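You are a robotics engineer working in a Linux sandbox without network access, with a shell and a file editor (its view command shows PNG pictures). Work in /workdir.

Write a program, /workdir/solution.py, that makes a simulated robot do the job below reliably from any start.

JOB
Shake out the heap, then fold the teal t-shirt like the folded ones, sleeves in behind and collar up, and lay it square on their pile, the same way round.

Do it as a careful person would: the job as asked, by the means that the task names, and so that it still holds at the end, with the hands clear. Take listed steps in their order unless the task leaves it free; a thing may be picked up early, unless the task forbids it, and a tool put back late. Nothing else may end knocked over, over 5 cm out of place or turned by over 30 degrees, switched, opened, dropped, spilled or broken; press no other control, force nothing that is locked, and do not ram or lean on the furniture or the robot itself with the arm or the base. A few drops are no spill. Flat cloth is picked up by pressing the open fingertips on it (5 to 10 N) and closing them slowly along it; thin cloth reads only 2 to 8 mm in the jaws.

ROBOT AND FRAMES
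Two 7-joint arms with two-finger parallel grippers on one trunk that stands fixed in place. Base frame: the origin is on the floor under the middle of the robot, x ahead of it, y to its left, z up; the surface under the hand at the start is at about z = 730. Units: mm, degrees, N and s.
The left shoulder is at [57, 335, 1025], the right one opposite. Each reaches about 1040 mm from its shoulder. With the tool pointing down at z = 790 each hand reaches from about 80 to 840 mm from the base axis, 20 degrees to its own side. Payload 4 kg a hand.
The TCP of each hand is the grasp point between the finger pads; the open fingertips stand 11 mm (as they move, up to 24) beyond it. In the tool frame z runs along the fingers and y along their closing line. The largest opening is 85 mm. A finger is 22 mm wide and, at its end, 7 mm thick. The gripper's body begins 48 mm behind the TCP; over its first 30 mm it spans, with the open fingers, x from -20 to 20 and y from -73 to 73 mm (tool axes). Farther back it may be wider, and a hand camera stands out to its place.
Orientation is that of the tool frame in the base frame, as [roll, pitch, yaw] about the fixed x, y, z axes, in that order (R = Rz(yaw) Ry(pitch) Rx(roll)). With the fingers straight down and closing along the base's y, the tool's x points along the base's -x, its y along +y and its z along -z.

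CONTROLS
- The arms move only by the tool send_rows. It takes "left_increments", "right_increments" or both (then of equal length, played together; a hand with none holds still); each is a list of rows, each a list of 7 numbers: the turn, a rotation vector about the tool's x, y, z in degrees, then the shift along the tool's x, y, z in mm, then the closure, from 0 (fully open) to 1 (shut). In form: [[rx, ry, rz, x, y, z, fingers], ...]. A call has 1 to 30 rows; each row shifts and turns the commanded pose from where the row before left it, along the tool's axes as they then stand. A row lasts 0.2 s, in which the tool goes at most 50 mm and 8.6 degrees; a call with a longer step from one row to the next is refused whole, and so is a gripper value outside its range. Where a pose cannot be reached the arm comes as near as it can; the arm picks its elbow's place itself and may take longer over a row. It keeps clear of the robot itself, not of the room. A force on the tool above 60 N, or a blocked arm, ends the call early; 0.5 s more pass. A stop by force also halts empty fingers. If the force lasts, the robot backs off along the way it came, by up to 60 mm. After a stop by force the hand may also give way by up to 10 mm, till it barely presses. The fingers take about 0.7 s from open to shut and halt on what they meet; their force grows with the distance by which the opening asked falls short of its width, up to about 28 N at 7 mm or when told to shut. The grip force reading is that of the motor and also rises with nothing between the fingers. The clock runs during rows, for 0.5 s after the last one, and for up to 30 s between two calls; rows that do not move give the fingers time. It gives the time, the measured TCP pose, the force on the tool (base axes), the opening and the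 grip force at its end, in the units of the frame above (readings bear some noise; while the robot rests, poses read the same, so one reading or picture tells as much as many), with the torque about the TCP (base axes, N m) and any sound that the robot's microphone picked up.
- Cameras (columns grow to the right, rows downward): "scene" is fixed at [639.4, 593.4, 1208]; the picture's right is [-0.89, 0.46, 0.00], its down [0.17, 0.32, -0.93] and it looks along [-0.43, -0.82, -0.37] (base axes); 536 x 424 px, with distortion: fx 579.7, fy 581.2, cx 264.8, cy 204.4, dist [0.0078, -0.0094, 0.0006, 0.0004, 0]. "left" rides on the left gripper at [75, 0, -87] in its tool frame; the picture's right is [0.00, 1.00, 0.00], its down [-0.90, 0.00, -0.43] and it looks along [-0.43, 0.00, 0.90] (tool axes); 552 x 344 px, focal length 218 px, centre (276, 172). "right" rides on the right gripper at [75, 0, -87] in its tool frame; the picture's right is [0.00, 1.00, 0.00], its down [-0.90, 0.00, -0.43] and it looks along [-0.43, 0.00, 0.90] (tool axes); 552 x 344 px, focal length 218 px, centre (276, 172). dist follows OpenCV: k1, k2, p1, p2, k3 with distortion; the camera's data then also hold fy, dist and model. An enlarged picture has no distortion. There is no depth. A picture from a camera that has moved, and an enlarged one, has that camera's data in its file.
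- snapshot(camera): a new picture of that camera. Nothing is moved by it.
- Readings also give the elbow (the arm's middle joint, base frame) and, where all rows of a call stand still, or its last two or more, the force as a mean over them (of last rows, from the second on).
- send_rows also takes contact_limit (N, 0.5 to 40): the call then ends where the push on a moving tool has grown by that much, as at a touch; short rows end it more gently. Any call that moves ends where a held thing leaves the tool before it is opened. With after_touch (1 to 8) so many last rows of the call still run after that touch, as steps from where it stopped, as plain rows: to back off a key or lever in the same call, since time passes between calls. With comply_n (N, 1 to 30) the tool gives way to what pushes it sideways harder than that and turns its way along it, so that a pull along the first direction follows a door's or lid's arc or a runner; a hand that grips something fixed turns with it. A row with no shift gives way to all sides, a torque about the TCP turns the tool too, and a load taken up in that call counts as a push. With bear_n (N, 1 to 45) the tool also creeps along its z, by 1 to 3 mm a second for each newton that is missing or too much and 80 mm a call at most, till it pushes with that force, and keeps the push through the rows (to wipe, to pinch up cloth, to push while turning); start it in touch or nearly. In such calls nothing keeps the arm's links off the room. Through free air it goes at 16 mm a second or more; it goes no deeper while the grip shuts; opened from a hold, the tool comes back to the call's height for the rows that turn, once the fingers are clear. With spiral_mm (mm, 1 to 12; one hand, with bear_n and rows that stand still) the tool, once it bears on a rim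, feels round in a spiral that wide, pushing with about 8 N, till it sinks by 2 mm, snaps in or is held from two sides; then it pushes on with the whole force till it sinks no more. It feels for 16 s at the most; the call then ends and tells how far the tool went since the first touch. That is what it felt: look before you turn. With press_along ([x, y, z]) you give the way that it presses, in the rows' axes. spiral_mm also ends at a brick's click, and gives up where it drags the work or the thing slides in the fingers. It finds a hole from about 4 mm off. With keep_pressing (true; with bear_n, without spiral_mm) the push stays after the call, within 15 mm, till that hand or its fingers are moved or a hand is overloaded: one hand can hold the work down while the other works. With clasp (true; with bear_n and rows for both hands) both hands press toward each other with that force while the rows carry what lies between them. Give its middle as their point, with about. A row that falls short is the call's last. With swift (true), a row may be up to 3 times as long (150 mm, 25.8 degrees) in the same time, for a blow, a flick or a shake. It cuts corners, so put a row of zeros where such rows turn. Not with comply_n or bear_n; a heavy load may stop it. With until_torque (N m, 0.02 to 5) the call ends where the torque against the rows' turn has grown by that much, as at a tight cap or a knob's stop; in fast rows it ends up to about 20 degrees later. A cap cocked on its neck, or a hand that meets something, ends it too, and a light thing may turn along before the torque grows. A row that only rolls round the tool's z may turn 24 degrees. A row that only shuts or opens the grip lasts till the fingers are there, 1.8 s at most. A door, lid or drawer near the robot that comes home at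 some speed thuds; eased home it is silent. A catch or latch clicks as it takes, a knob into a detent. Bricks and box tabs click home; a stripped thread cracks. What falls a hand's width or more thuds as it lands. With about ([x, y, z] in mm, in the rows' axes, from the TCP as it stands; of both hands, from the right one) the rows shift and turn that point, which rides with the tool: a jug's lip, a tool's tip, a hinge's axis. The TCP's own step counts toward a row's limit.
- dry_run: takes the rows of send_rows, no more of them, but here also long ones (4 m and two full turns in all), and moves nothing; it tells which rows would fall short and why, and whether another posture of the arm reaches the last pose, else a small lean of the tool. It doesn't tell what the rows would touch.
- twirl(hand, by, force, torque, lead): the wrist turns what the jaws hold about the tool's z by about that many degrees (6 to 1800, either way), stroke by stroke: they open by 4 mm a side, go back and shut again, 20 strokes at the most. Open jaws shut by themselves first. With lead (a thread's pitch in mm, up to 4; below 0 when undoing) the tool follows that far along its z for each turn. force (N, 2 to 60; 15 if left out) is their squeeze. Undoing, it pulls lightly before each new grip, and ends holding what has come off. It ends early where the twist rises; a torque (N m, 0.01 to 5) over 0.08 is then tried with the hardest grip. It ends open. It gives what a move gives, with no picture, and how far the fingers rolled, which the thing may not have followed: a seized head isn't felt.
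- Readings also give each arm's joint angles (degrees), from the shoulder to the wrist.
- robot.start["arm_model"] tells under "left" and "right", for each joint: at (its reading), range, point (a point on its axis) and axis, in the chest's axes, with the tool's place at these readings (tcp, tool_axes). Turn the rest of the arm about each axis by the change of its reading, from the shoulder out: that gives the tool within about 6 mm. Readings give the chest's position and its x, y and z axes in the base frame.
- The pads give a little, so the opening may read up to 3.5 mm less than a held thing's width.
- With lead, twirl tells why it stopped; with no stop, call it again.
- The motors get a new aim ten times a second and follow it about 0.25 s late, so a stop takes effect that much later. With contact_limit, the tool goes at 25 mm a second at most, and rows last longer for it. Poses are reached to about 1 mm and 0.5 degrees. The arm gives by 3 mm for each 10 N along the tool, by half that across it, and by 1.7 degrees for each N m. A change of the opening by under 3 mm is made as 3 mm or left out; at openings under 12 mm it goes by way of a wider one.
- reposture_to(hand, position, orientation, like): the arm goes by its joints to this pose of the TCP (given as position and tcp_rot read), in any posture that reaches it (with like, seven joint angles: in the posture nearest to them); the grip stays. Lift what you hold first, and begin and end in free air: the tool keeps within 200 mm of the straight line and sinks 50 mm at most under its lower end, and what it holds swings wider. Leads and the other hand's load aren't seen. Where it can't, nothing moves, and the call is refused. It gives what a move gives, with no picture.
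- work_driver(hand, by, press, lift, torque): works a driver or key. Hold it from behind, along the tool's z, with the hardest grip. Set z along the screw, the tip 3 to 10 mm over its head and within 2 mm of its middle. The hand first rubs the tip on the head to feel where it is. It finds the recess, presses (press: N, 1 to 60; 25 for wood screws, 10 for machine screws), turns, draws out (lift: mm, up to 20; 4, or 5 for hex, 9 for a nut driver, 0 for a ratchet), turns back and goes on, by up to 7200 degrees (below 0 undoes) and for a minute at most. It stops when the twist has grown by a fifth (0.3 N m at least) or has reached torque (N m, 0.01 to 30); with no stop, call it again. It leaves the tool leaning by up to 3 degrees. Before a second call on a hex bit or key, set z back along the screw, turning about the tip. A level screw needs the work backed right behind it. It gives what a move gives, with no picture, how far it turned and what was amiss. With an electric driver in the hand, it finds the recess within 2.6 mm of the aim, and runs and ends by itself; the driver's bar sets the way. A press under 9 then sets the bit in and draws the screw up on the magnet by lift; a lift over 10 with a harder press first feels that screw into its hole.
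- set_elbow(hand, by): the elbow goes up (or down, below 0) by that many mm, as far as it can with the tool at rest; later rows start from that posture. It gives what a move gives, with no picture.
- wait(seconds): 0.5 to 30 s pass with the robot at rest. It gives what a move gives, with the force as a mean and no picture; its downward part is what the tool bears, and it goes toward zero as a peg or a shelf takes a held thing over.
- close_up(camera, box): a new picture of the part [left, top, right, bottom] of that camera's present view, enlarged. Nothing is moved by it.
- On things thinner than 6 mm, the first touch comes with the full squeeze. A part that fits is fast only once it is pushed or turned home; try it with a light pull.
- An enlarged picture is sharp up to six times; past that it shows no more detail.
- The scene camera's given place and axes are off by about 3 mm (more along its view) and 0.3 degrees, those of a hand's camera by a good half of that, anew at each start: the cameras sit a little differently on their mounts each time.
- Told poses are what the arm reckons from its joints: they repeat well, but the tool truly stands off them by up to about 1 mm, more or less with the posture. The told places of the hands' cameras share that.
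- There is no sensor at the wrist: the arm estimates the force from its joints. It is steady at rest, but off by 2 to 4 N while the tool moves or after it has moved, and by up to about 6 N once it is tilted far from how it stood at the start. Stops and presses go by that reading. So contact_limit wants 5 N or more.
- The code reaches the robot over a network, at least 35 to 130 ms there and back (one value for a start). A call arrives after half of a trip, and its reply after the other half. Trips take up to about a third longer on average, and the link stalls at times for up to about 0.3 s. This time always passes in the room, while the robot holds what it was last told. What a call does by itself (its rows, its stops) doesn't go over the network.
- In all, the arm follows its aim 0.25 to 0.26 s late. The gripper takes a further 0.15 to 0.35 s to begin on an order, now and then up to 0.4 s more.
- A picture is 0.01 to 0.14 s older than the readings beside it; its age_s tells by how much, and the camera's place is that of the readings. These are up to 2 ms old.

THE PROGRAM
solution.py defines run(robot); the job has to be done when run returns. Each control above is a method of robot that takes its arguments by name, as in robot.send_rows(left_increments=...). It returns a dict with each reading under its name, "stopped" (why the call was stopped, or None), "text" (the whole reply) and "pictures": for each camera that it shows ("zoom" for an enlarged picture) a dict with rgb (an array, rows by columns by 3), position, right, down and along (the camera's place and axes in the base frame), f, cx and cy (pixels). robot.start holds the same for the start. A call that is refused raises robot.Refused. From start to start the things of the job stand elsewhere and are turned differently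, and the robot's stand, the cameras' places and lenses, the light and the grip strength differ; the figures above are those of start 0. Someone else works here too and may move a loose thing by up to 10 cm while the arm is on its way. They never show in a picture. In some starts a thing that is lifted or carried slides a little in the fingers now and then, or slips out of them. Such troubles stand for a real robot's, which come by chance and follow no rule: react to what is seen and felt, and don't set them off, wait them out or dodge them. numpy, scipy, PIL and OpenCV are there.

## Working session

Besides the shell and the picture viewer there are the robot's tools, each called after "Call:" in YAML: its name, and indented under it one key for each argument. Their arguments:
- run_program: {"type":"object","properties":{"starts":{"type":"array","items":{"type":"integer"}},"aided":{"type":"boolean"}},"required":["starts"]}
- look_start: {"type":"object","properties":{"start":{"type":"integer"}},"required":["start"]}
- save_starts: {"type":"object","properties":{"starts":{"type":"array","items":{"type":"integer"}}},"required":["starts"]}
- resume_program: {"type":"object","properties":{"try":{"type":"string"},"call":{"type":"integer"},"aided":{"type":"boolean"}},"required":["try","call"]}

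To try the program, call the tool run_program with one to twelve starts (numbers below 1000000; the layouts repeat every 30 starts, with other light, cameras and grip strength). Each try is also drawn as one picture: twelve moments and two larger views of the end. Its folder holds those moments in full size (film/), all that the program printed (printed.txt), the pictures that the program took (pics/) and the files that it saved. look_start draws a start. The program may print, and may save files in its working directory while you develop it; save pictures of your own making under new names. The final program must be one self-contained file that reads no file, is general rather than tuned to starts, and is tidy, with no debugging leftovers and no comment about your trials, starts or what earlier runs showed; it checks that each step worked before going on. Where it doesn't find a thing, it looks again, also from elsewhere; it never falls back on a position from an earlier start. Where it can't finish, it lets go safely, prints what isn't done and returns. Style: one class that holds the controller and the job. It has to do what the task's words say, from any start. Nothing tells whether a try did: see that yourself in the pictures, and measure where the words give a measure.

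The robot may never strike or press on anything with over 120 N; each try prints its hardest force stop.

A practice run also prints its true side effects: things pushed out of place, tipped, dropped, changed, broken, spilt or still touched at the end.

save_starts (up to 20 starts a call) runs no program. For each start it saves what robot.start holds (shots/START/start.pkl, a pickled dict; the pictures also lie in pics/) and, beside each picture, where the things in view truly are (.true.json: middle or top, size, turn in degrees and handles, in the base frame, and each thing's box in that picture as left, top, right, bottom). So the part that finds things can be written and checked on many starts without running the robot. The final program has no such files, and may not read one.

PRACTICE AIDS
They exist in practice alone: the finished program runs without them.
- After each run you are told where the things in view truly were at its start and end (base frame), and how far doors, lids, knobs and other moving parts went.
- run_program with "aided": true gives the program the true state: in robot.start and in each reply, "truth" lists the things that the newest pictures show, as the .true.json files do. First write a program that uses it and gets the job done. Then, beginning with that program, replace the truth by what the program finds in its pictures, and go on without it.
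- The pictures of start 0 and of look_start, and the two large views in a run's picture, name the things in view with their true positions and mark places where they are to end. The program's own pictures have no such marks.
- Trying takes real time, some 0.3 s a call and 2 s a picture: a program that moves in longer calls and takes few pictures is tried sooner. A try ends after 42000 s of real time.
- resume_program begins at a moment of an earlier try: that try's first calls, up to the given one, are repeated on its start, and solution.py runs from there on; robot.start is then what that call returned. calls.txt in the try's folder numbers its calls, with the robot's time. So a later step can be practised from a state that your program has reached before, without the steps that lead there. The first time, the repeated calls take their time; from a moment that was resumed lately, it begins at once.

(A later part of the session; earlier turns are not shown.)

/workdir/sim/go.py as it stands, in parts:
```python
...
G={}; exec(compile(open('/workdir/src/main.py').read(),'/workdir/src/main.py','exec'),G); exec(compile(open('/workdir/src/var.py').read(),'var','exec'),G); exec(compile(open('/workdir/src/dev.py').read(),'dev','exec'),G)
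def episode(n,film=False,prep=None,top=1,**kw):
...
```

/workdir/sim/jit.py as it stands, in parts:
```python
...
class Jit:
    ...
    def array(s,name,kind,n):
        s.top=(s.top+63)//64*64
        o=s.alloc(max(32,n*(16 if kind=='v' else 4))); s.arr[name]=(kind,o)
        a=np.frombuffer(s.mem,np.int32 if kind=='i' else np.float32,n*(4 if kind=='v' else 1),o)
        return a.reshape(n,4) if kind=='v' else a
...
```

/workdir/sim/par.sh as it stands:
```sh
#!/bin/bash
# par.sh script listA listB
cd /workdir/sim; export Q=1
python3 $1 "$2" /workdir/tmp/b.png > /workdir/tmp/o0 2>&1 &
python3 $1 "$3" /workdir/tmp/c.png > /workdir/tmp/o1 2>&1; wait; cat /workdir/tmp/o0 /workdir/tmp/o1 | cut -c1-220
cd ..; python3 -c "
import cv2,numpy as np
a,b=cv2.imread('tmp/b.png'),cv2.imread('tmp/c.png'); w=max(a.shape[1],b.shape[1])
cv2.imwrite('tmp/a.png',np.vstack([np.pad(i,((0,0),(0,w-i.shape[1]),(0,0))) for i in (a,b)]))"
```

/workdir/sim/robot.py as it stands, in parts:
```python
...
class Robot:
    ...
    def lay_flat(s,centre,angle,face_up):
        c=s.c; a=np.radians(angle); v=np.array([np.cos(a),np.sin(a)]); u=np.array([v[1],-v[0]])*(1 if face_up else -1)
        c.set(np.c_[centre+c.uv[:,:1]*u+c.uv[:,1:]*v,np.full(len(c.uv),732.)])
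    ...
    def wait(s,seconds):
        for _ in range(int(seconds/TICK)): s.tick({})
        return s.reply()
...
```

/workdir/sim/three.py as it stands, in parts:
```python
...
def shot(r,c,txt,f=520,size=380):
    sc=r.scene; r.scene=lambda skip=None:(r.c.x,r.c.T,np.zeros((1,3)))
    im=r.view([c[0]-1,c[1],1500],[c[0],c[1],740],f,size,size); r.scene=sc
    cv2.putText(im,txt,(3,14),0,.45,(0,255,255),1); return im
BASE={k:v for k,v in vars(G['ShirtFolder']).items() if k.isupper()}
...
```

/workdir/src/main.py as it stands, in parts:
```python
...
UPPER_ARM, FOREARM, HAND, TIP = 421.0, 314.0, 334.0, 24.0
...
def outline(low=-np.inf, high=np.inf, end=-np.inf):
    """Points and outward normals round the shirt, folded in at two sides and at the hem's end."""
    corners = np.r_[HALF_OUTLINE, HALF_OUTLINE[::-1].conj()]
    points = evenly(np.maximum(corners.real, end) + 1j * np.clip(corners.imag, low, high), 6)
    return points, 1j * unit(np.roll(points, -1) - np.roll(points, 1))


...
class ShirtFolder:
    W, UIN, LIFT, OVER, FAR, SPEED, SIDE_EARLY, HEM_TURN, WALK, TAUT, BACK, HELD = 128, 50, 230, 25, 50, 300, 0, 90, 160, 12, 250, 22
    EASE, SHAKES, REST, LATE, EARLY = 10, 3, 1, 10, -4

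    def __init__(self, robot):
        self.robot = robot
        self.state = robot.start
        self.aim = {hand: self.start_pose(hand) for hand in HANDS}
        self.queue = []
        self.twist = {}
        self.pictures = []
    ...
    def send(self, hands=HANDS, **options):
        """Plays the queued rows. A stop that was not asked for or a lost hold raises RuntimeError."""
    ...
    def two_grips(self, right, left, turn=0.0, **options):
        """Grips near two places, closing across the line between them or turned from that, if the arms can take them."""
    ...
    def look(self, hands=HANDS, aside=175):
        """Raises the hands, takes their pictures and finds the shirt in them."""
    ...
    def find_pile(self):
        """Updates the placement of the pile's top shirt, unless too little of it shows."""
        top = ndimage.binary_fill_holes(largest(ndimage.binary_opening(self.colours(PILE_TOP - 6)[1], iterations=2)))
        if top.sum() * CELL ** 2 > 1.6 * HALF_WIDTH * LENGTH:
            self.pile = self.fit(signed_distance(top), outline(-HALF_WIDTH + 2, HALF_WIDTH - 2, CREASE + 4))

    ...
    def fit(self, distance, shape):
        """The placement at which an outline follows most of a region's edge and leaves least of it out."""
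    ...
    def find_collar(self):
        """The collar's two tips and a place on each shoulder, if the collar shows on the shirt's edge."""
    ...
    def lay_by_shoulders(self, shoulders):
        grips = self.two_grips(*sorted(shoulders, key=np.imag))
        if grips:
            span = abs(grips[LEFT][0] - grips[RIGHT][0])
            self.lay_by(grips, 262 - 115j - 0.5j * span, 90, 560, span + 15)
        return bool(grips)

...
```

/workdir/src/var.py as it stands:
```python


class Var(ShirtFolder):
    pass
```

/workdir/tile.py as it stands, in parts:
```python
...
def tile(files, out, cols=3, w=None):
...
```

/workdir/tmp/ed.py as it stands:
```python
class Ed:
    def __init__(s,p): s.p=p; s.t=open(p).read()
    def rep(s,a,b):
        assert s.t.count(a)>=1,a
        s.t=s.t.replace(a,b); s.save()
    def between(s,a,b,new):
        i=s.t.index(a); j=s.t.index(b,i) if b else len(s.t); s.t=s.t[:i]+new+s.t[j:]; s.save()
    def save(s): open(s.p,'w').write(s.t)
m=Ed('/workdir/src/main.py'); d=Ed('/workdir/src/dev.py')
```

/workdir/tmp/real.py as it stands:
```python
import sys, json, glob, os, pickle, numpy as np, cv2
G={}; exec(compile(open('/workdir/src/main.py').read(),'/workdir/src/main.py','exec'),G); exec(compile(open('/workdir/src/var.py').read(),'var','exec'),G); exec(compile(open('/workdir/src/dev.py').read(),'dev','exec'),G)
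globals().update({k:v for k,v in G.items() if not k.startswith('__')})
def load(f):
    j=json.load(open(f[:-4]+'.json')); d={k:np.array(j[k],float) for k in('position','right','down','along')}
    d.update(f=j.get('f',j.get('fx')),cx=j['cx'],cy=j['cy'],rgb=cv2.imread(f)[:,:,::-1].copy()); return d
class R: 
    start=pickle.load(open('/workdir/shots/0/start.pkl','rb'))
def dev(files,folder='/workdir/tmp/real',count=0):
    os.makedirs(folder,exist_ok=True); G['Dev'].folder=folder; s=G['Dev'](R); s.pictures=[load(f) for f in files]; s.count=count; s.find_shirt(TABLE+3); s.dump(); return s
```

View /workdir/tmp/a.png

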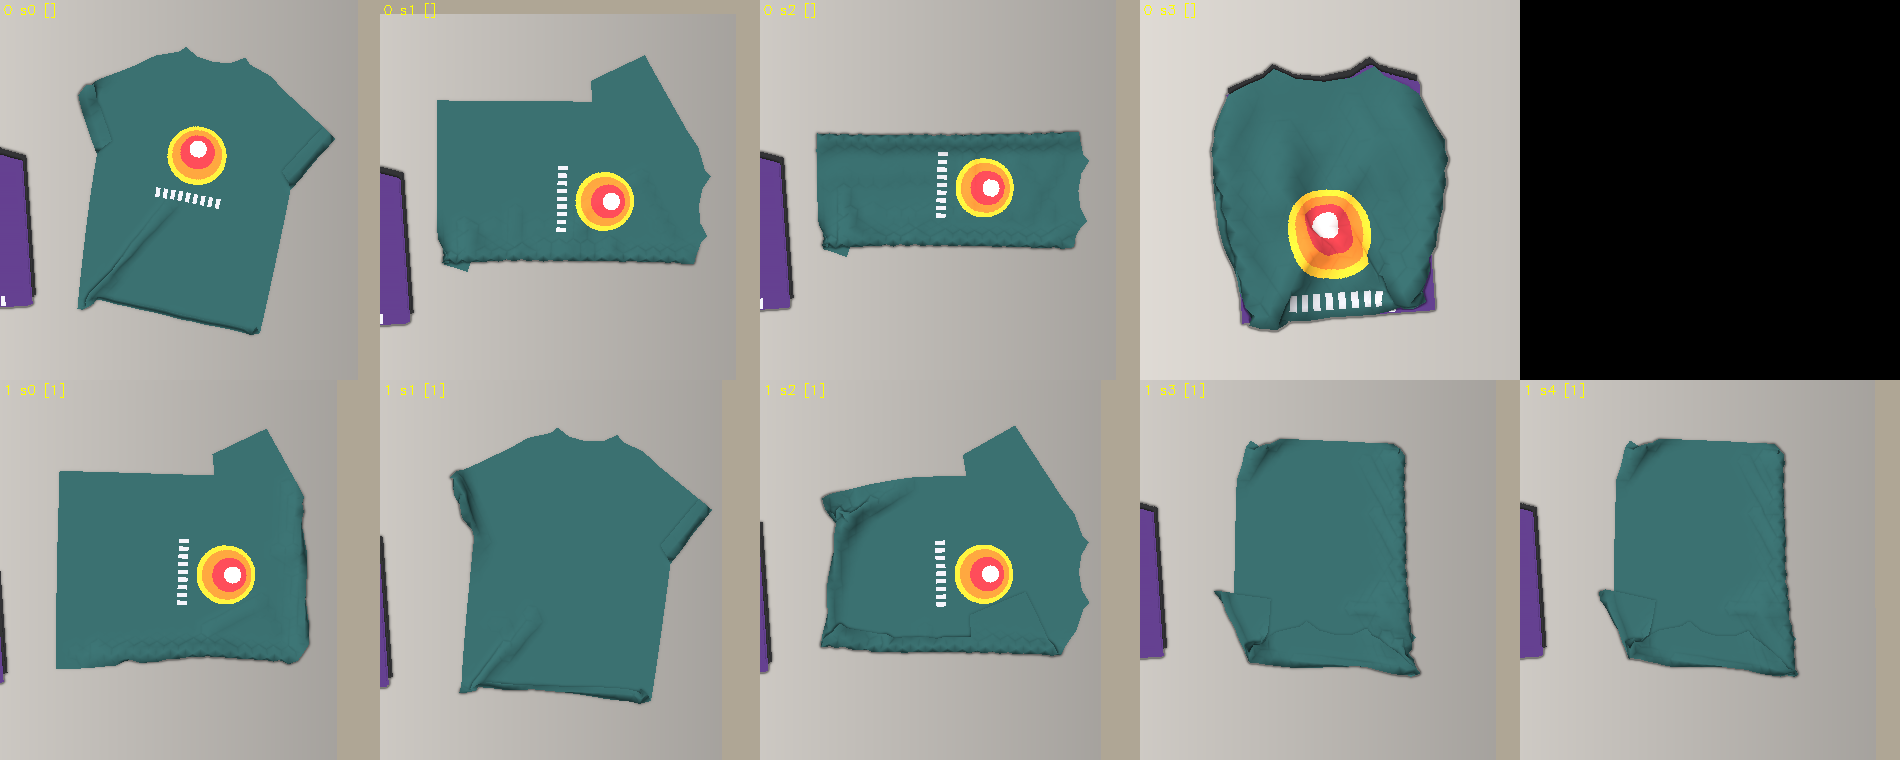

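```bash
cd /workdir; cat > sim/sh.py <<'E'
from three import *
def run(n,par,ims):
    for k,v in {**BASE,**par}.items(): setattr(G['ShirtFolder'],k,v)
    def prep(r,s):
        r.lay_flat(np.array([560,-130])+r.rs.uniform(-10,10,2),r.rs.uniform(-20,20),False)
        s.look(); s.find_pile(); c=s.find_collar(); s.placement=s.fit(s.distance,outline()); s.lay_by_shoulders(c[1]); s.send(); r.wait(1)
        ims.append(shot(r,r.c.x.mean(0),f'{n} {list(par.values())}',330))
    episode(n,prep=prep,heap=False)
ims=[]
for a in eval(sys.argv[1]): run(*a,ims)
tile(ims,sys.argv[2],5)
E
python3 - <<'E'
exec(open('/workdir/tmp/ed.py').read())
m.rep("grips = self.two_grips(*sorted(shoulders, key=np.imag))","grips = self.two_grips(*sorted(shoulders, key=np.imag), self.SH_TURN, rim=0)")
m.rep("90, 560, span + 15)","90, 590, span + self.SH_SPAN)")
m.rep("EASE, SHAKES,","SH_TURN, SH_SPAN, EASE, SHAKES,"); m.rep("= 10, 3, 1, 10, -4","= 0, 10, 10, 3, 1, 10, -4")
E
sim/par.sh sh.py "[(n,dict(WALK=w,SH_TURN=0,SH_SPAN=5)) for n in (0,2) for w in (56,80,104,130,160)]" "[(n,dict(WALK=w,SH_TURN=90,SH_SPAN=-5)) for n in (1,3) for w in (56,80,104,130,160)]"
```

```text
Traceback (most recent call last):
  File "/workdir/sim/go.py", line 16, in episode
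    try: (prep or (lambda r,s:s.work()))(r,s)
         ~~~~~~~~~~~~~~~~~~~~~~~~~~~~~~~^^^^^
  File "/workdir/sim/sh.py", line 6, in prep
    s.look(); s.find_pile(); c=s.find_collar(); s.placement=s.fit(s.distance,outline()); s.lay_by_shoulders(c[1]); s.send(); r.wait(1)
                                                            ~~~~~^^^^^^^^^^^^^^^^^^^^^^
  File "/workdir/src/main.py", line 498, in fit
    (origin, axis), matched = self.refine(distance, shape, (middle + 10 * complex(row - 60, column - 60), toward(4 * turn)))
                              ~~~~~~~~~~~^^^^^^^^^^^^^^^^^^^^^^^^^^^^^^^^^^^^^^^^^^^^^^^^^^^^^^^^^^^^^^^^^^^^^^^^^^^^^^^^^^^
  File "/workdir/src/main.py", line 474, in refine
    (points, normals), (origin, axis) = shape, placement
    ^^^^^^^^^^^^^^^^^
ValueError: too many values to unpack (expected 2)
Traceback (most recent call last):
  File "/workdir/sim/go.py", line 16, in episode
    try: (prep or (lambda r,s:s.work()))(r,s)
         ~~~~~~~~~~~~~~~~~~~~~~~~~~~~~~~^^^^^
  File "/workdir/sim/sh.py", line 6, in prep
    s.look(); s.find_pile(); c=s.find_collar(); s.placement=s.fit(s.distance,outline()); s.lay_by_shoulders(c[1]); s.send(); r.wait(1)
                                                            ~~~~~^^^^^^^^^^^^^^^^^^^^^^
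  File "/workdir/src/main.py", line 498, in fit
    (origin, axis), matched = self.refine(distance, shape, (middle + 10 * complex(row - 60, column - 60), toward(4 * turn)))
                              ~~~~~~~~~~~^^^^^^^^^^^^^^^^^^^^^^^^^^^^^^^^^^^^^^^^^^^^^^^^^^^^^^^^^^^^^^^^^^^^^^^^^^^^^^^^^^^
  File "/workdir/src/main.py", line 474, in refine
    (points, normals), (origin, axis) = shape, placement
    ^^^^^^^^^^^^^^^^^
ValueError: too many values to unpack (expected 2)
Traceback (most recent call last):
  File "/workdir/sim/go.py", line 16, in episode
    try: (prep or (lambda r,s:s.work()))(r,s)
         ~~~~~~~~~~~~~~~~~~~~~~~~~~~~~~~^^^^^
  File "/workdir/sim/sh.py", line 6, in prep
    s.look(); s.find_pile(); c=s.find_collar(); s.placement=s.fit(s.distance,outline()); s.lay_by_shoulders(c[1]); s.send(); r.wait(1)
                                                            ~~~~~^^^^^^^^^^^^^^^^^^^^^^
  File "/workdir/src/main.py", line 498, in fit
    (origin, axis), matched = self.refine(distance, shape, (middle + 10 * complex(row - 60, column - 60), toward(4 * turn)))
                              ~~~~~~~~~~~^^^^^^^^^^^^^^^^^^^^^^^^^^^^^^^^^^^^^^^^^^^^^^^^^^^^^^^^^^^^^^^^^^^^^^^^^^^^^^^^^^^
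  File "/workdir/src/main.py", line 474, in refine
    (points, normals), (origin, axis) = shape, placement
    ^^^^^^^^^^^^^^^^^
ValueError: too many values to unpack (expected 2)
Traceback (most recent call last):
  File "/workdir/sim/go.py", line 16, in episode
    try: (prep or (lambda r,s:s.work()))(r,s)
         ~~~~~~~~~~~~~~~~~~~~~~~~~~~~~~~^^^^^
  File "/workdir/sim/sh.py", line 6, in prep
    s.look(); s.find_pile(); c=s.find_collar(); s.placement=s.fit(s.distance,outline()); s.lay_by_shoulders(c[1]); s.send(); r.wait(1)
                                                            ~~~~~^^^^^^^^^^^^^^^^^^^^^^
  File "/workdir/src/main.py", line 498, in fit
    (origin, axis), matched = self.refine(distance, shape, (middle + 10 * complex(row - 60, column - 60), toward(4 * turn)))
                              ~~~~~~~~~~~^^^^^^^^^^^^^^^^^^^^^^^^^^^^^^^^^^^^^^^^^^^^^^^^^^^^^^^^^^^^^^^^^^^^^^^^^^^^^^^^^^^
  File "/workdir/src/main.py", line 474, in refine
    (points, normals), (origin, axis) = shape, placement
    ^^^^^^^^^^^^^^^^^
ValueError: too many values to unpack (expected 2)
Traceback (most recent call last):
  File "/workdir/sim/go.py", line 16, in episode
    try: (prep or (lambda r,s:s.work()))(r,s)
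         ~~~~~~~~~~~~~~~~~~~~~~~~~~~~~~~^^^^^
  File "/workdir/sim/sh.py", line 6, in prep
    s.look(); s.find_pile(); c=s.find_collar(); s.placement=s.fit(s.distance,outline()); s.lay_by_shoulders(c[1]); s.send(); r.wait(1)
                                                            ~~~~~^^^^^^^^^^^^^^^^^^^^^^
  File "/workdir/src/main.py", line 498, in fit
    (origin, axis), matched = self.refine(distance, shape, (middle + 10 * complex(row - 60, column - 60), toward(4 * turn)))
                              ~~~~~~~~~~~^^^^^^^^^^^^^^^^^^^^^^^^^^^^^^^^^^^^^^^^^^^^^^^^^^^^^^^^^^^^^^^^^^^^^^^^^^^^^^^^^^^
  File "/workdir/src/main.py", line 474, in refine
    (points, normals), (origin, axis) = shape, placement
    ^^^^^^^^^^^^^^^^^
ValueError: too many values to unpack (expected 2)
Traceback (most recent call last):
  File "/workdir/sim/go.py", line 16, in episode
    try: (prep or (lambda r,s:s.work()))(r,s)
         ~~~~~~~~~~~~~~~~~~~~~~~~~~~~~~~^^^^^
  File "/workdir/sim/sh.py", line 6, in prep
    s.look(); s.find_pile(); c=s.find_collar(); s.placement=s.fit(s.distance,outline()); s.lay_by_shoulders(c[1]); s.send(); r.wait(1)
                                                            ~~~~~^^^^^^^^^^^^^^^^^^^^^^
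  File "/workdir/src/main.py", line 498, in fit
    (origin, axis), matched = self.refine(distance, shape, (middle + 10 * complex(row - 60, column - 60), toward(4 * turn)))
                              ~~~~~~~~~~~^^^^^^^^^^^^^^^^^^^^^^^^^^^^^^^^^^^^^^^^^^^^^^^^^^^^^^^^^^^^^^^^^^^^^^^^^^^^^^^^^^^
  File "/workdir/src/main.py", line 474, in refine
    (points, normals), (origin, axis) = shape, placement
    ^^^^^^^^^^^^^^^^^
ValueError: too many values to unpack (expected 2)
Traceback (most recent call last):
  File "/workdir/sim/go.py", line 16, in episode
    try: (prep or (lambda r,s:s.work()))(r,s)
         ~~~~~~~~~~~~~~~~~~~~~~~~~~~~~~~^^^^^
  File "/workdir/sim/sh.py", line 6, in prep
    s.look(); s.find_pile(); c=s.find_collar(); s.placement=s.fit(s.distance,outline()); s.lay_by_shoulders(c[1]); s.send(); r.wait(1)
                                                            ~~~~~^^^^^^^^^^^^^^^^^^^^^^
  File "/workdir/src/main.py", line 498, in fit
    (origin, axis), matched = self.refine(distance, shape, (middle + 10 * complex(row - 60, column - 60), toward(4 * turn)))
                              ~~~~~~~~~~~^^^^^^^^^^^^^^^^^^^^^^^^^^^^^^^^^^^^^^^^^^^^^^^^^^^^^^^^^^^^^^^^^^^^^^^^^^^^^^^^^^^
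  File "/workdir/src/main.py", line 474, in refine
    (points, normals), (origin, axis) = shape, placement
    ^^^^^^^^^^^^^^^^^
ValueError: too many values to unpack (expected 2)
Traceback (most recent call last):
  File "/workdir/sim/go.py", line 16, in episode
    try: (prep or (lambda r,s:s.work()))(r,s)
         ~~~~~~~~~~~~~~~~~~~~~~~~~~~~~~~^^^^^
  File "/workdir/sim/sh.py", line 6, in prep
    s.look(); s.find_pile(); c=s.find_collar(); s.placement=s.fit(s.distance,outline()); s.lay_by_shoulders(c[1]); s.send(); r.wait(1)
                                                            ~~~~~^^^^^^^^^^^^^^^^^^^^^^
  File "/workdir/src/main.py", line 498, in fit
    (origin, axis), matched = self.refine(distance, shape, (middle + 10 * complex(row - 60, column - 60), toward(4 * turn)))
                              ~~~~~~~~~~~^^^^^^^^^^^^^^^^^^^^^^^^^^^^^^^^^^^^^^^^^^^^^^^^^^^^^^^^^^^^^^^^^^^^^^^^^^^^^^^^^^^
  File "/workdir/src/main.py", line 474, in refine
    (points, normals), (origin, axis) = shape, placement
    ^^^^^^^^^^^^^^^^^
ValueError: too many values to unpack (expected 2)
Traceback (most recent call last):
  File "/workdir/sim/go.py", line 16, in episode
    try: (prep or (lambda r,s:s.work()))(r,s)
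         ~~~~~~~~~~~~~~~~~~~~~~~~~~~~~~~^^^^^
  File "/workdir/sim/sh.py", line 6, in prep
    s.look(); s.find_pile(); c=s.find_collar(); s.placement=s.fit(s.distance,outline()); s.lay_by_shoulders(c[1]); s.send(); r.wait(1)
                                                            ~~~~~^^^^^^^^^^^^^^^^^^^^^^
  File "/workdir/src/main.py", line 498, in fit
    (origin, axis), matched = self.refine(distance, shape, (middle + 10 * complex(row - 60, column - 60), toward(4 * turn)))
                              ~~~~~~~~~~~^^^^^^^^^^^^^^^^^^^^^^^^^^^^^^^^^^^^^^^^^^^^^^^^^^^^^^^^^^^^^^^^^^^^^^^^^^^^^^^^^^^
  File "/workdir/src/main.py", line 474, in refine
    (points, normals), (origin, axis) = shape, placement
    ^^^^^^^^^^^^^^^^^
ValueError: too many values to unpack (expected 2)
Traceback (most recent call last):
  File "/workdir/sim/go.py", line 16, in episode
    try: (prep or (lambda r,s:s.work()))(r,s)
         ~~~~~~~~~~~~~~~~~~~~~~~~~~~~~~~^^^^^
  File "/workdir/sim/sh.py", line 6, in prep
    s.look(); s.find_pile(); c=s.find_collar(); s.placement=s.fit(s.distance,outline()); s.lay_by_shoulders(c[1]); s.send(); r.wait(1)
                                                            ~~~~~^^^^^^^^^^^^^^^^^^^^^^
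  File "/workdir/src/main.py", line 498, in fit
    (origin, axis), matched = self.refine(distance, shape, (middle + 10 * complex(row - 60, column - 60), toward(4 * turn)))
                              ~~~~~~~~~~~^^^^^^^^^^^^^^^^^^^^^^^^^^^^^^^^^^^^^^^^^^^^^^^^^^^^^^^^^^^^^^^^^^^^^^^^^^^^^^^^^^^
  File "/workdir/src/main.py", line 474, in refine
    (points, normals), (origin, axis) = shape, placement
    ^^^^^^^^^^^^^^^^^
ValueError: too many values to unpack (expected 2)
Traceback (most recent call last):
  File "/workdir/sim/sh.py", line 11, in <module>
    tile(ims,sys.argv[2],5)
    ~~~~^^^^^^^^^^^^^^^^^^^
  File "/workdir/tile.py", line 10, in tile
    H=max(i.shape[0] for i in ims); W=max(i.shape[1] for i in ims)
ValueError: max() iterable argument is empty
Traceback (most recent call last):
  File "/workdir/sim/go.py", line 16, in episode
    try: (prep or (lambda r,s:s.work()))(r,s)
         ~~~~~~~~~~~~~~~~~~~~~~~~~~~~~~~^^^^^
  File "/workdir/sim/sh.py", line 6, in prep
    s.look(); s.find_pile(); c=s.find_collar(); s.placement=s.fit(s.distance,outline()); s.lay_by_shoulders(c[1]); s.send(); r.wait(1)
                                                            ~~~~~^^^^^^^^^^^^^^^^^^^^^^
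  File "/workdir/src/main.py", line 498, in fit
    (origin, axis), matched = self.refine(distance, shape, (middle + 10 * complex(row - 60, column - 60), toward(4 * turn)))
                              ~~~~~~~~~~~^^^^^^^^^^^^^^^^^^^^^^^^^^^^^^^^^^^^^^^^^^^^^^^^^^^^^^^^^^^^^^^^^^^^^^^^^^^^^^^^^^^
  File "/workdir/src/main.py", line 474, in refine
    (points, normals), (origin, axis) = shape, placement
    ^^^^^^^^^^^^^^^^^
ValueError: too many values to unpack (expected 2)
Traceback (most recent call last):
  File "/workdir/sim/go.py", line 16, in episode
    try: (prep or (lambda r,s:s.work()))(r,s)
         ~~~~~~~~~~~~~~~~~~~~~~~~~~~~~~~^^^^^
  File "/workdir/sim/sh.py", line 6, in prep
    s.look(); s.find_pile(); c=s.find_collar(); s.placement=s.fit(s.distance,outline()); s.lay_by_shoulders(c[1]); s.send(); r.wait(1)
                                                            ~~~~~^^^^^^^^^^^^^^^^^^^^^^
  File "/workdir/src/main.py", line 498, in fit
    (origin, axis), matched = self.refine(distance, shape, (middle + 10 * complex(row - 60, column - 60), toward(4 * turn)))
                              ~~~~~~~~~~~^^^^^^^^^^^^^^^^^^^^^^^^^^^^^^^^^^^^^^^^^^^^^^^^^^^^^^^^^^^^^^^^^^^^^^^^^^^^^^^^^^^
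  File "/workdir/src/main.py", line 474, in refine
    (points, normals), (origin, axis) = shape, placement
    ^^^^^^^^^^^^^^^^^
ValueError: too many values to unpack (expected 2)
Traceback (most recent call last):
  File "/workdir/sim/go.py", line 16, in episode
    try: (prep or (lambda r,s:s.work()))(r,s)
         ~~~~~~~~~~~~~~~~~~~~~~~~~~~~~~~^^^^^
  File "/workdir/sim/sh.py", line 6, in prep
    s.look(); s.find_pile(); c=s.find_collar(); s.placement=s.fit(s.distance,outline()); s.lay_by_shoulders(c[1]); s.send(); r.wait(1)
                                                            ~~~~~^^^^^^^^^^^^^^^^^^^^^^
  File "/workdir/src/main.py", line 498, in fit
    (origin, axis), matched = self.refine(distance, shape, (middle + 10 * complex(row - 60, column - 60), toward(4 * turn)))
                              ~~~~~~~~~~~^^^^^^^^^^^^^^^^^^^^^^^^^^^^^^^^^^^^^^^^^^^^^^^^^^^^^^^^^^^^^^^^^^^^^^^^^^^^^^^^^^^
  File "/workdir/src/main.py", line 474, in refine
    (points, normals), (origin, axis) = shape, placement
    ^^^^^^^^^^^^^^^^^
ValueError: too many values to unpack (expected 2)
Traceback (most recent call last):
  File "/workdir/sim/go.py", line 16, in episode
    try: (prep or (lambda r,s:s.work()))(r,s)
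         ~~~~~~~~~~~~~~~~~~~~~~~~~~~~~~~^^^^^
  File "/workdir/sim/sh.py", line 6, in prep
    s.look(); s.find_pile(); c=s.find_collar(); s.placement=s.fit(s.distance,outline()); s.lay_by_shoulders(c[1]); s.send(); r.wait(1)
                                                            ~~~~~^^^^^^^^^^^^^^^^^^^^^^
  File "/workdir/src/main.py", line 498, in fit
    (origin, axis), matched = self.refine(distance, shape, (middle + 10 * complex(row - 60, column - 60), toward(4 * turn)))
                              ~~~~~~~~~~~^^^^^^^^^^^^^^^^^^^^^^^^^^^^^^^^^^^^^^^^^^^^^^^^^^^^^^^^^^^^^^^^^^^^^^^^^^^^^^^^^^^
  File "/workdir/src/main.py", line 474, in refine
    (points, normals), (origin, axis) = shape, placement
    ^^^^^^^^^^^^^^^^^
ValueError: too many values to unpack (expected 2)
Traceback (most recent call last):
  File "/workdir/sim/go.py", line 16, in episode
    try: (prep or (lambda r,s:s.work()))(r,s)
         ~~~~~~~~~~~~~~~~~~~~~~~~~~~~~~~^^^^^
  File "/workdir/sim/sh.py", line 6, in prep
    s.look(); s.find_pile(); c=s.find_collar(); s.placement=s.fit(s.distance,outline()); s.lay_by_shoulders(c[1]); s.send(); r.wait(1)
                                                            ~~~~~^^^^^^^^^^^^^^^^^^^^^^
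  File "/workdir/src/main.py", line 498, in fit
    (origin, axis), matched = self.refine(distance, shape, (middle + 10 * complex(row - 60, column - 60), toward(4 * turn)))
                              ~~~~~~~~~~~^^^^^^^^^^^^^^^^^^^^^^^^^^^^^^^^^^^^^^^^^^^^^^^^^^^^^^^^^^^^^^^^^^^^^^^^^^^^^^^^^^^
  File "/workdir/src/main.py", line 474, in refine
    (points, normals), (origin, axis) = shape, placement
    ^^^^^^^^^^^^^^^^^
ValueError: too many values to unpack (expected 2)
Traceback (most recent call last):
  File "/workdir/sim/go.py", line 16, in episode
    try: (prep or (lambda r,s:s.work()))(r,s)
         ~~~~~~~~~~~~~~~~~~~~~~~~~~~~~~~^^^^^
  File "/workdir/sim/sh.py", line 6, in prep
    s.look(); s.find_pile(); c=s.find_collar(); s.placement=s.fit(s.distance,outline()); s.lay_by_shoulders(c[1]); s.send(); r.wait(1)
                                                            ~~~~~^^^^^^^^^^^^^^^^^^^^^^
  File "/workdir/src/main.py", line 498, in fit
    (origin, axis), matched = self.refine(distance, shape, (middle + 10 * complex(row - 60, column - 60), toward(4 * turn)))
                              ~~~~~~~~~~~^^^^^^^^^^^^^^^^^^^^^^^^^^^^^^^^^^^^^^^^^^^^^^^^^^^^^^^^^^^^^^^^^^^^^^^^^^^^^^^^^^^
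  File "/workdir/src/main.py", line 474, in refine
    (points, normals), (origin, axis) = shape, placement
    ^^^^^^^^^^^^^^^^^
ValueError: too many values to unpack (expected 2)
Traceback (most recent call last):
  File "/workdir/sim/go.py", line 16, in episode
    try: (prep or (lambda r,s:s.work()))(r,s)
         ~~~~~~~~~~~~~~~~~~~~~~~~~~~~~~~^^^^^
  File "/workdir/sim/sh.py", line 6, in prep
    s.look(); s.find_pile(); c=s.find_collar(); s.placement=s.fit(s.distance,outline()); s.lay_by_shoulders(c[1]); s.send(); r.wait(1)
                                                            ~~~~~^^^^^^^^^^^^^^^^^^^^^^
  File "/workdir/src/main.py", line 498, in fit
    (origin, axis), matched = self.refine(distance, shape, (middle + 10 * complex(row - 60, column - 60), toward(4 * turn)))
                              ~~~~~~~~~~~^^^^^^^^^^^^^^^^^^^^^^^^^^^^^^^^^^^^^^^^^^^^^^^^^^^^^^^^^^^^^^^^^^^^^^^^^^^^^^^^^^^
  File "/workdir/src/main.py", line 474, in refine
    (points, normals), (origin, axis) = shape, placement
    ^^^^^^^^^^^^^^^^^
ValueError: too many values to unpack (expected 2)
Traceback (most recent call last):
  File "/workdir/sim/go.py", line 16, in episode
    try: (prep or (lambda r,s:s.work()))(r,s)
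         ~~~~~~~~~~~~~~~~~~~~~~~~~~~~~~~^^^^^
  File "/workdir/sim/sh.py", line 6, in prep
    s.look(); s.find_pile(); c=s.find_collar(); s.placement=s.fit(s.distance,outline()); s.lay_by_shoulders(c[1]); s.send(); r.wait(1)
                                                            ~~~~~^^^^^^^^^^^^^^^^^^^^^^
  File "/workdir/src/main.py", line 498, in fit
    (origin, axis), matched = self.refine(distance, shape, (middle + 10 * complex(row - 60, column - 60), toward(4 * turn)))
                              ~~~~~~~~~~~^^^^^^^^^^^^^^^^^^^^^^^^^^^^^^^^^^^^^^^^^^^^^^^^^^^^^^^^^^^^^^^^^^^^^^^^^^^^^^^^^^^
  File "/workdir/src/main.py", line 474, in refine
    (points, normals), (origin, axis) = shape, placement
    ^^^^^^^^^^^^^^^^^
ValueError: too many values to unpack (expected 2)
Traceback (most recent call last):
  File "/workdir/sim/go.py", line 16, in episode
    try: (prep or (lambda r,s:s.work()))(r,s)
         ~~~~~~~~~~~~~~~~~~~~~~~~~~~~~~~^^^^^
  File "/workdir/sim/sh.py", line 6, in prep
    s.look(); s.find_pile(); c=s.find_collar(); s.placement=s.fit(s.distance,outline()); s.lay_by_shoulders(c[1]); s.send(); r.wait(1)
                                                            ~~~~~^^^^^^^^^^^^^^^^^^^^^^
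  File "/workdir/src/main.py", line 498, in fit
    (origin, axis), matched = self.refine(distance, shape, (middle + 10 * complex(row - 60, column - 60), toward(4 * turn)))
                              ~~~~~~~~~~~^^^^^^^^^^^^^^^^^^^^^^^^^^^^^^^^^^^^^^^^^^^^^^^^^^^^^^^^^^^^^^^^^^^^^^^^^^^^^^^^^^^
  File "/workdir/src/main.py", line 474, in refine
    (points, normals), (origin, axis) = shape, placement
    ^^^^^^^^^^^^^^^^^
ValueError: too many values to unpack (expected 2)
Traceback (most recent call last):
  File "/workdir/sim/go.py", line 16, in episode
    try: (prep or (lambda r,s:s.work()))(r,s)
         ~~~~~~~~~~~~~~~~~~~~~~~~~~~~~~~^^^^^
  File "/workdir/sim/sh.py", line 6, in prep
    s.look(); s.find_pile(); c=s.find_collar(); s.placement=s.fit(s.distance,outline()); s.lay_by_shoulders(c[1]); s.send(); r.wait(1)
                                                            ~~~~~^^^^^^^^^^^^^^^^^^^^^^
  File "/workdir/src/main.py", line 498, in fit
    (origin, axis), matched = self.refine(distance, shape, (middle + 10 * complex(row - 60, column - 60), toward(4 * turn)))
                              ~~~~~~~~~~~^^^^^^^^^^^^^^^^^^^^^^^^^^^^^^^^^^^^^^^^^^^^^^^^^^^^^^^^^^^^^^^^^^^^^^^^^^^^^^^^^^^
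  File "/workdir/src/main.py", line 474, in refine
    (points, normals), (origin, axis) = shape, placement
    ^^^^^^^^^^^^^^^^^
ValueError: too many values to unpack (expected 2)
Traceback (most recent call last):
  File "/workdir/sim/sh.py", line 11, in <module>
    tile(ims,sys.argv[2],5)
    ~~~~^^^^^^^^^^^^^^^^^^^
  File "/workdir/tile.py", line 10, in tile
    H=max(i.shape[0] for i in ims); W=max(i.shape[1] for i in ims)
ValueError: max() iterable argument is empty
```

View /workdir/tmp/a.png

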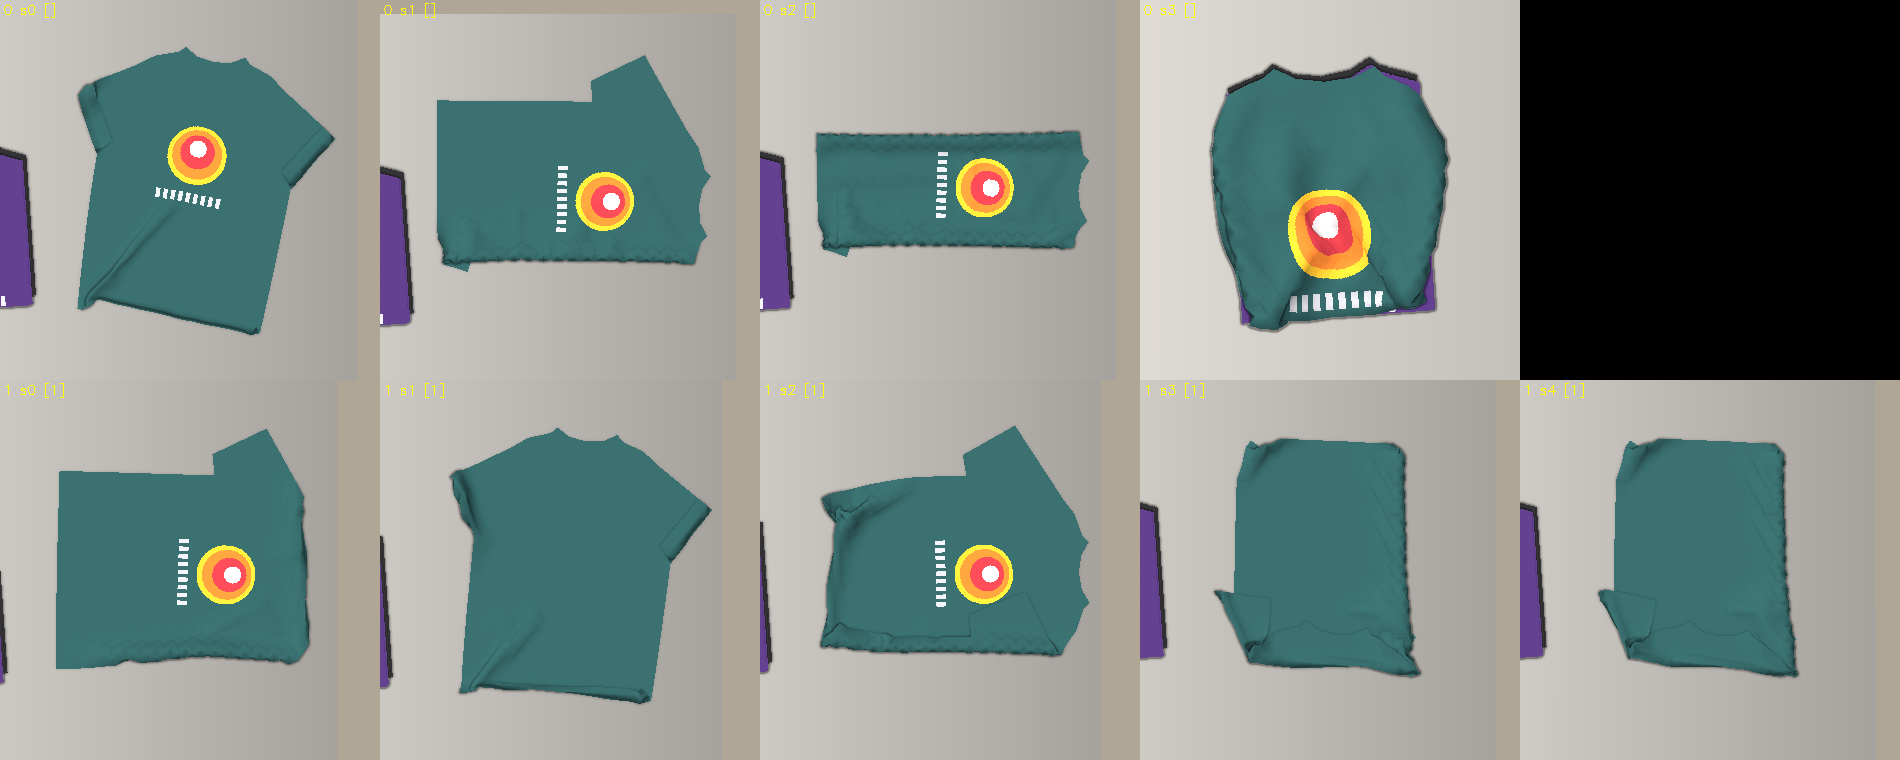

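```bash
cd /workdir; sed -i "s/s.fit(s.distance,outline())/s.fit(s.distance,G['outline']())/" sim/sh.py; sed -i 's#cat /workdir/tmp/o0 /workdir/tmp/o1 | cut -c1-220#(head -22 /workdir/tmp/o0; head -22 /workdir/tmp/o1) | cut -c1-200#' sim/par.sh
sim/par.sh sh.py "[(n,dict(WALK=w,SH_TURN=0,SH_SPAN=5)) for n in (0,2) for w in (56,80,104,130,160)]" "[(n,dict(WALK=w,SH_TURN=90,SH_SPAN=-5)) for n in (1,3) for w in (56,80,104,130,160)]"; python3 -c "
import cv2; im=cv2.imread('/workdir/tmp/a.png'); cv2.imwrite('/workdir/tmp/a.png',cv2.resize(im,None,fx=.7,fy=.7,interpolation=cv2.INTER_AREA))"
```

```text
(no output)
```

View /workdir/tmp/a.png

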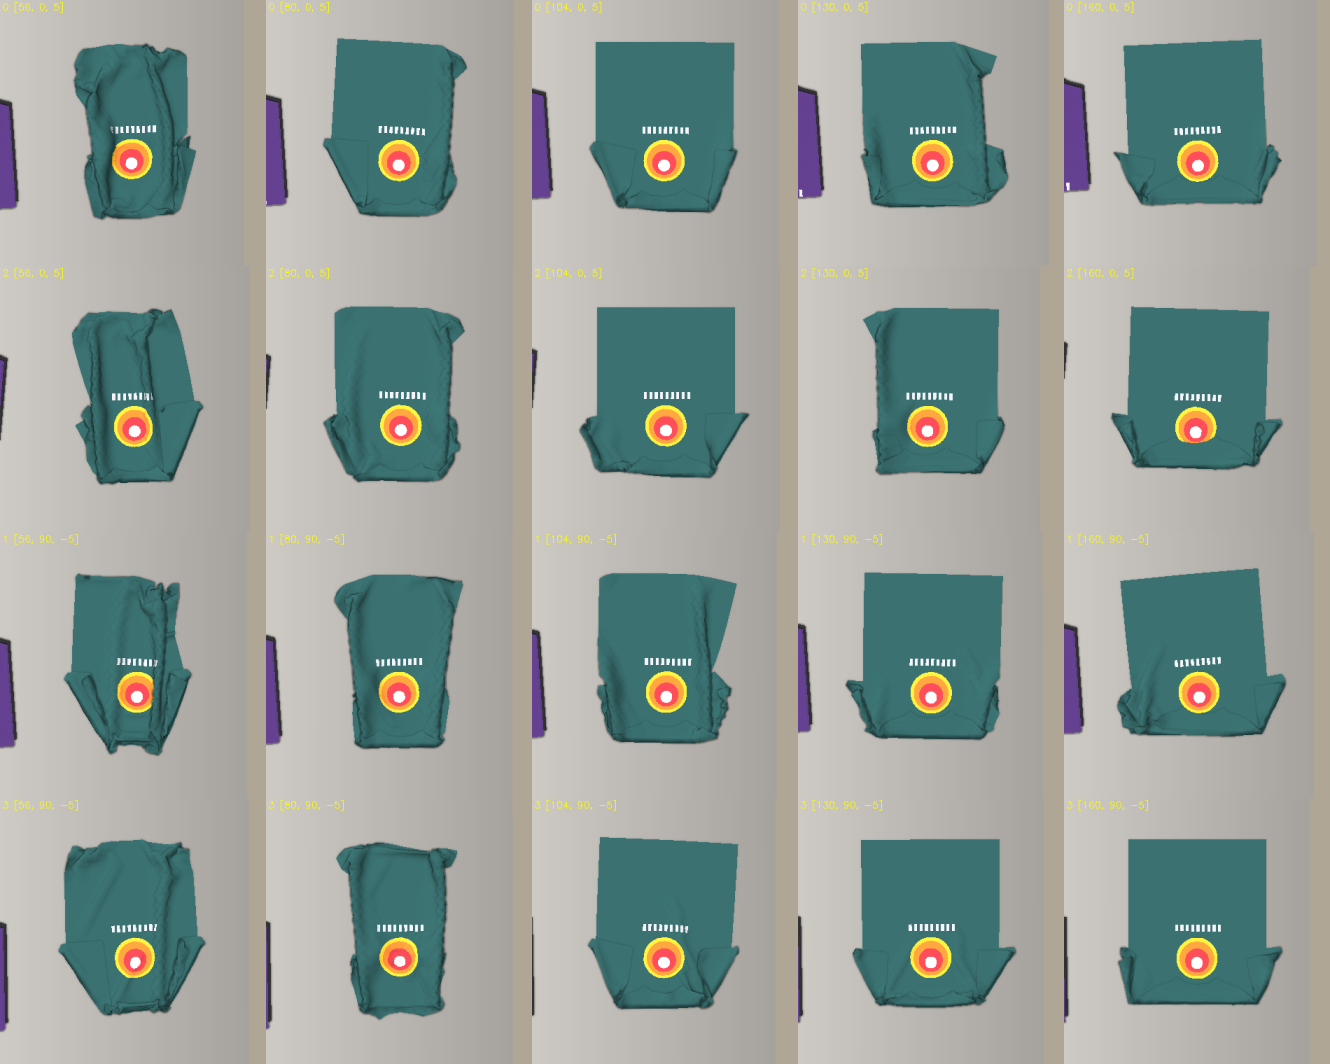

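```bash
cd /workdir; python3 - <<'E'
exec(open('/workdir/tmp/real.py').read())
print([j['range'] for j in R.start['arm_model']['left']['joints']] if 'joints' in R.start['arm_model']['left'] else R.start['arm_model']['left'].keys())
for z in (1300,1375):
  for o in (220,260,300,340,380,420,460):
    lean=np.arange(-40.0,130.0,1); out=o-HAND*np.sin(np.radians(lean)); up=z-1025+HAND*np.cos(np.radians(lean)); span=np.hypot(out,up)
    bend=np.arccos(np.clip((FOREARM**2+span**2-UPPER_ARM**2)/(2*FOREARM*span),-1,1)); wrist=np.degrees(np.arctan2(up,out)-bend)-lean+90
    ok=(span<718)&(span>275)&(wrist<105); k=np.flatnonzero(ok)[0]
    sh=np.degrees(np.arctan2(out[k],up[k])-np.arccos((UPPER_ARM**2+span[k]**2-FOREARM**2)/(2*UPPER_ARM*span[k])))
    print(z,o,'lean',lean[k],'wrist out',int(out[k]),'upper arm angle',int(sh))
E
```

```text
dict_keys(['at', 'range', 'point', 'axis', 'slides', 'tcp', 'tool_axes'])
1300 220 lean 23.0 wrist out 89 upper arm angle -22
1300 260 lean 21.0 wrist out 140 upper arm angle -15
1300 300 lean 19.0 wrist out 191 upper arm angle -9
1300 340 lean 19.0 wrist out 231 upper arm angle -4
1300 380 lean 19.0 wrist out 271 upper arm angle 0
1300 420 lean 19.0 wrist out 311 upper arm angle 6
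1300 460 lean 20.0 wrist out 345 upper arm angle 11
1375 220 lean 35.0 wrist out 28 upper arm angle -24
1375 260 lean 33.0 wrist out 78 upper arm angle -18
1375 300 lean 31.0 wrist out 127 upper arm angle -12
1375 340 lean 30.0 wrist out 173 upper arm angle -6
1375 380 lean 30.0 wrist out 213 upper arm angle -1
1375 420 lean 30.0 wrist out 253 upper arm angle 3
1375 460 lean 31.0 wrist out 287 upper arm angle 8
```

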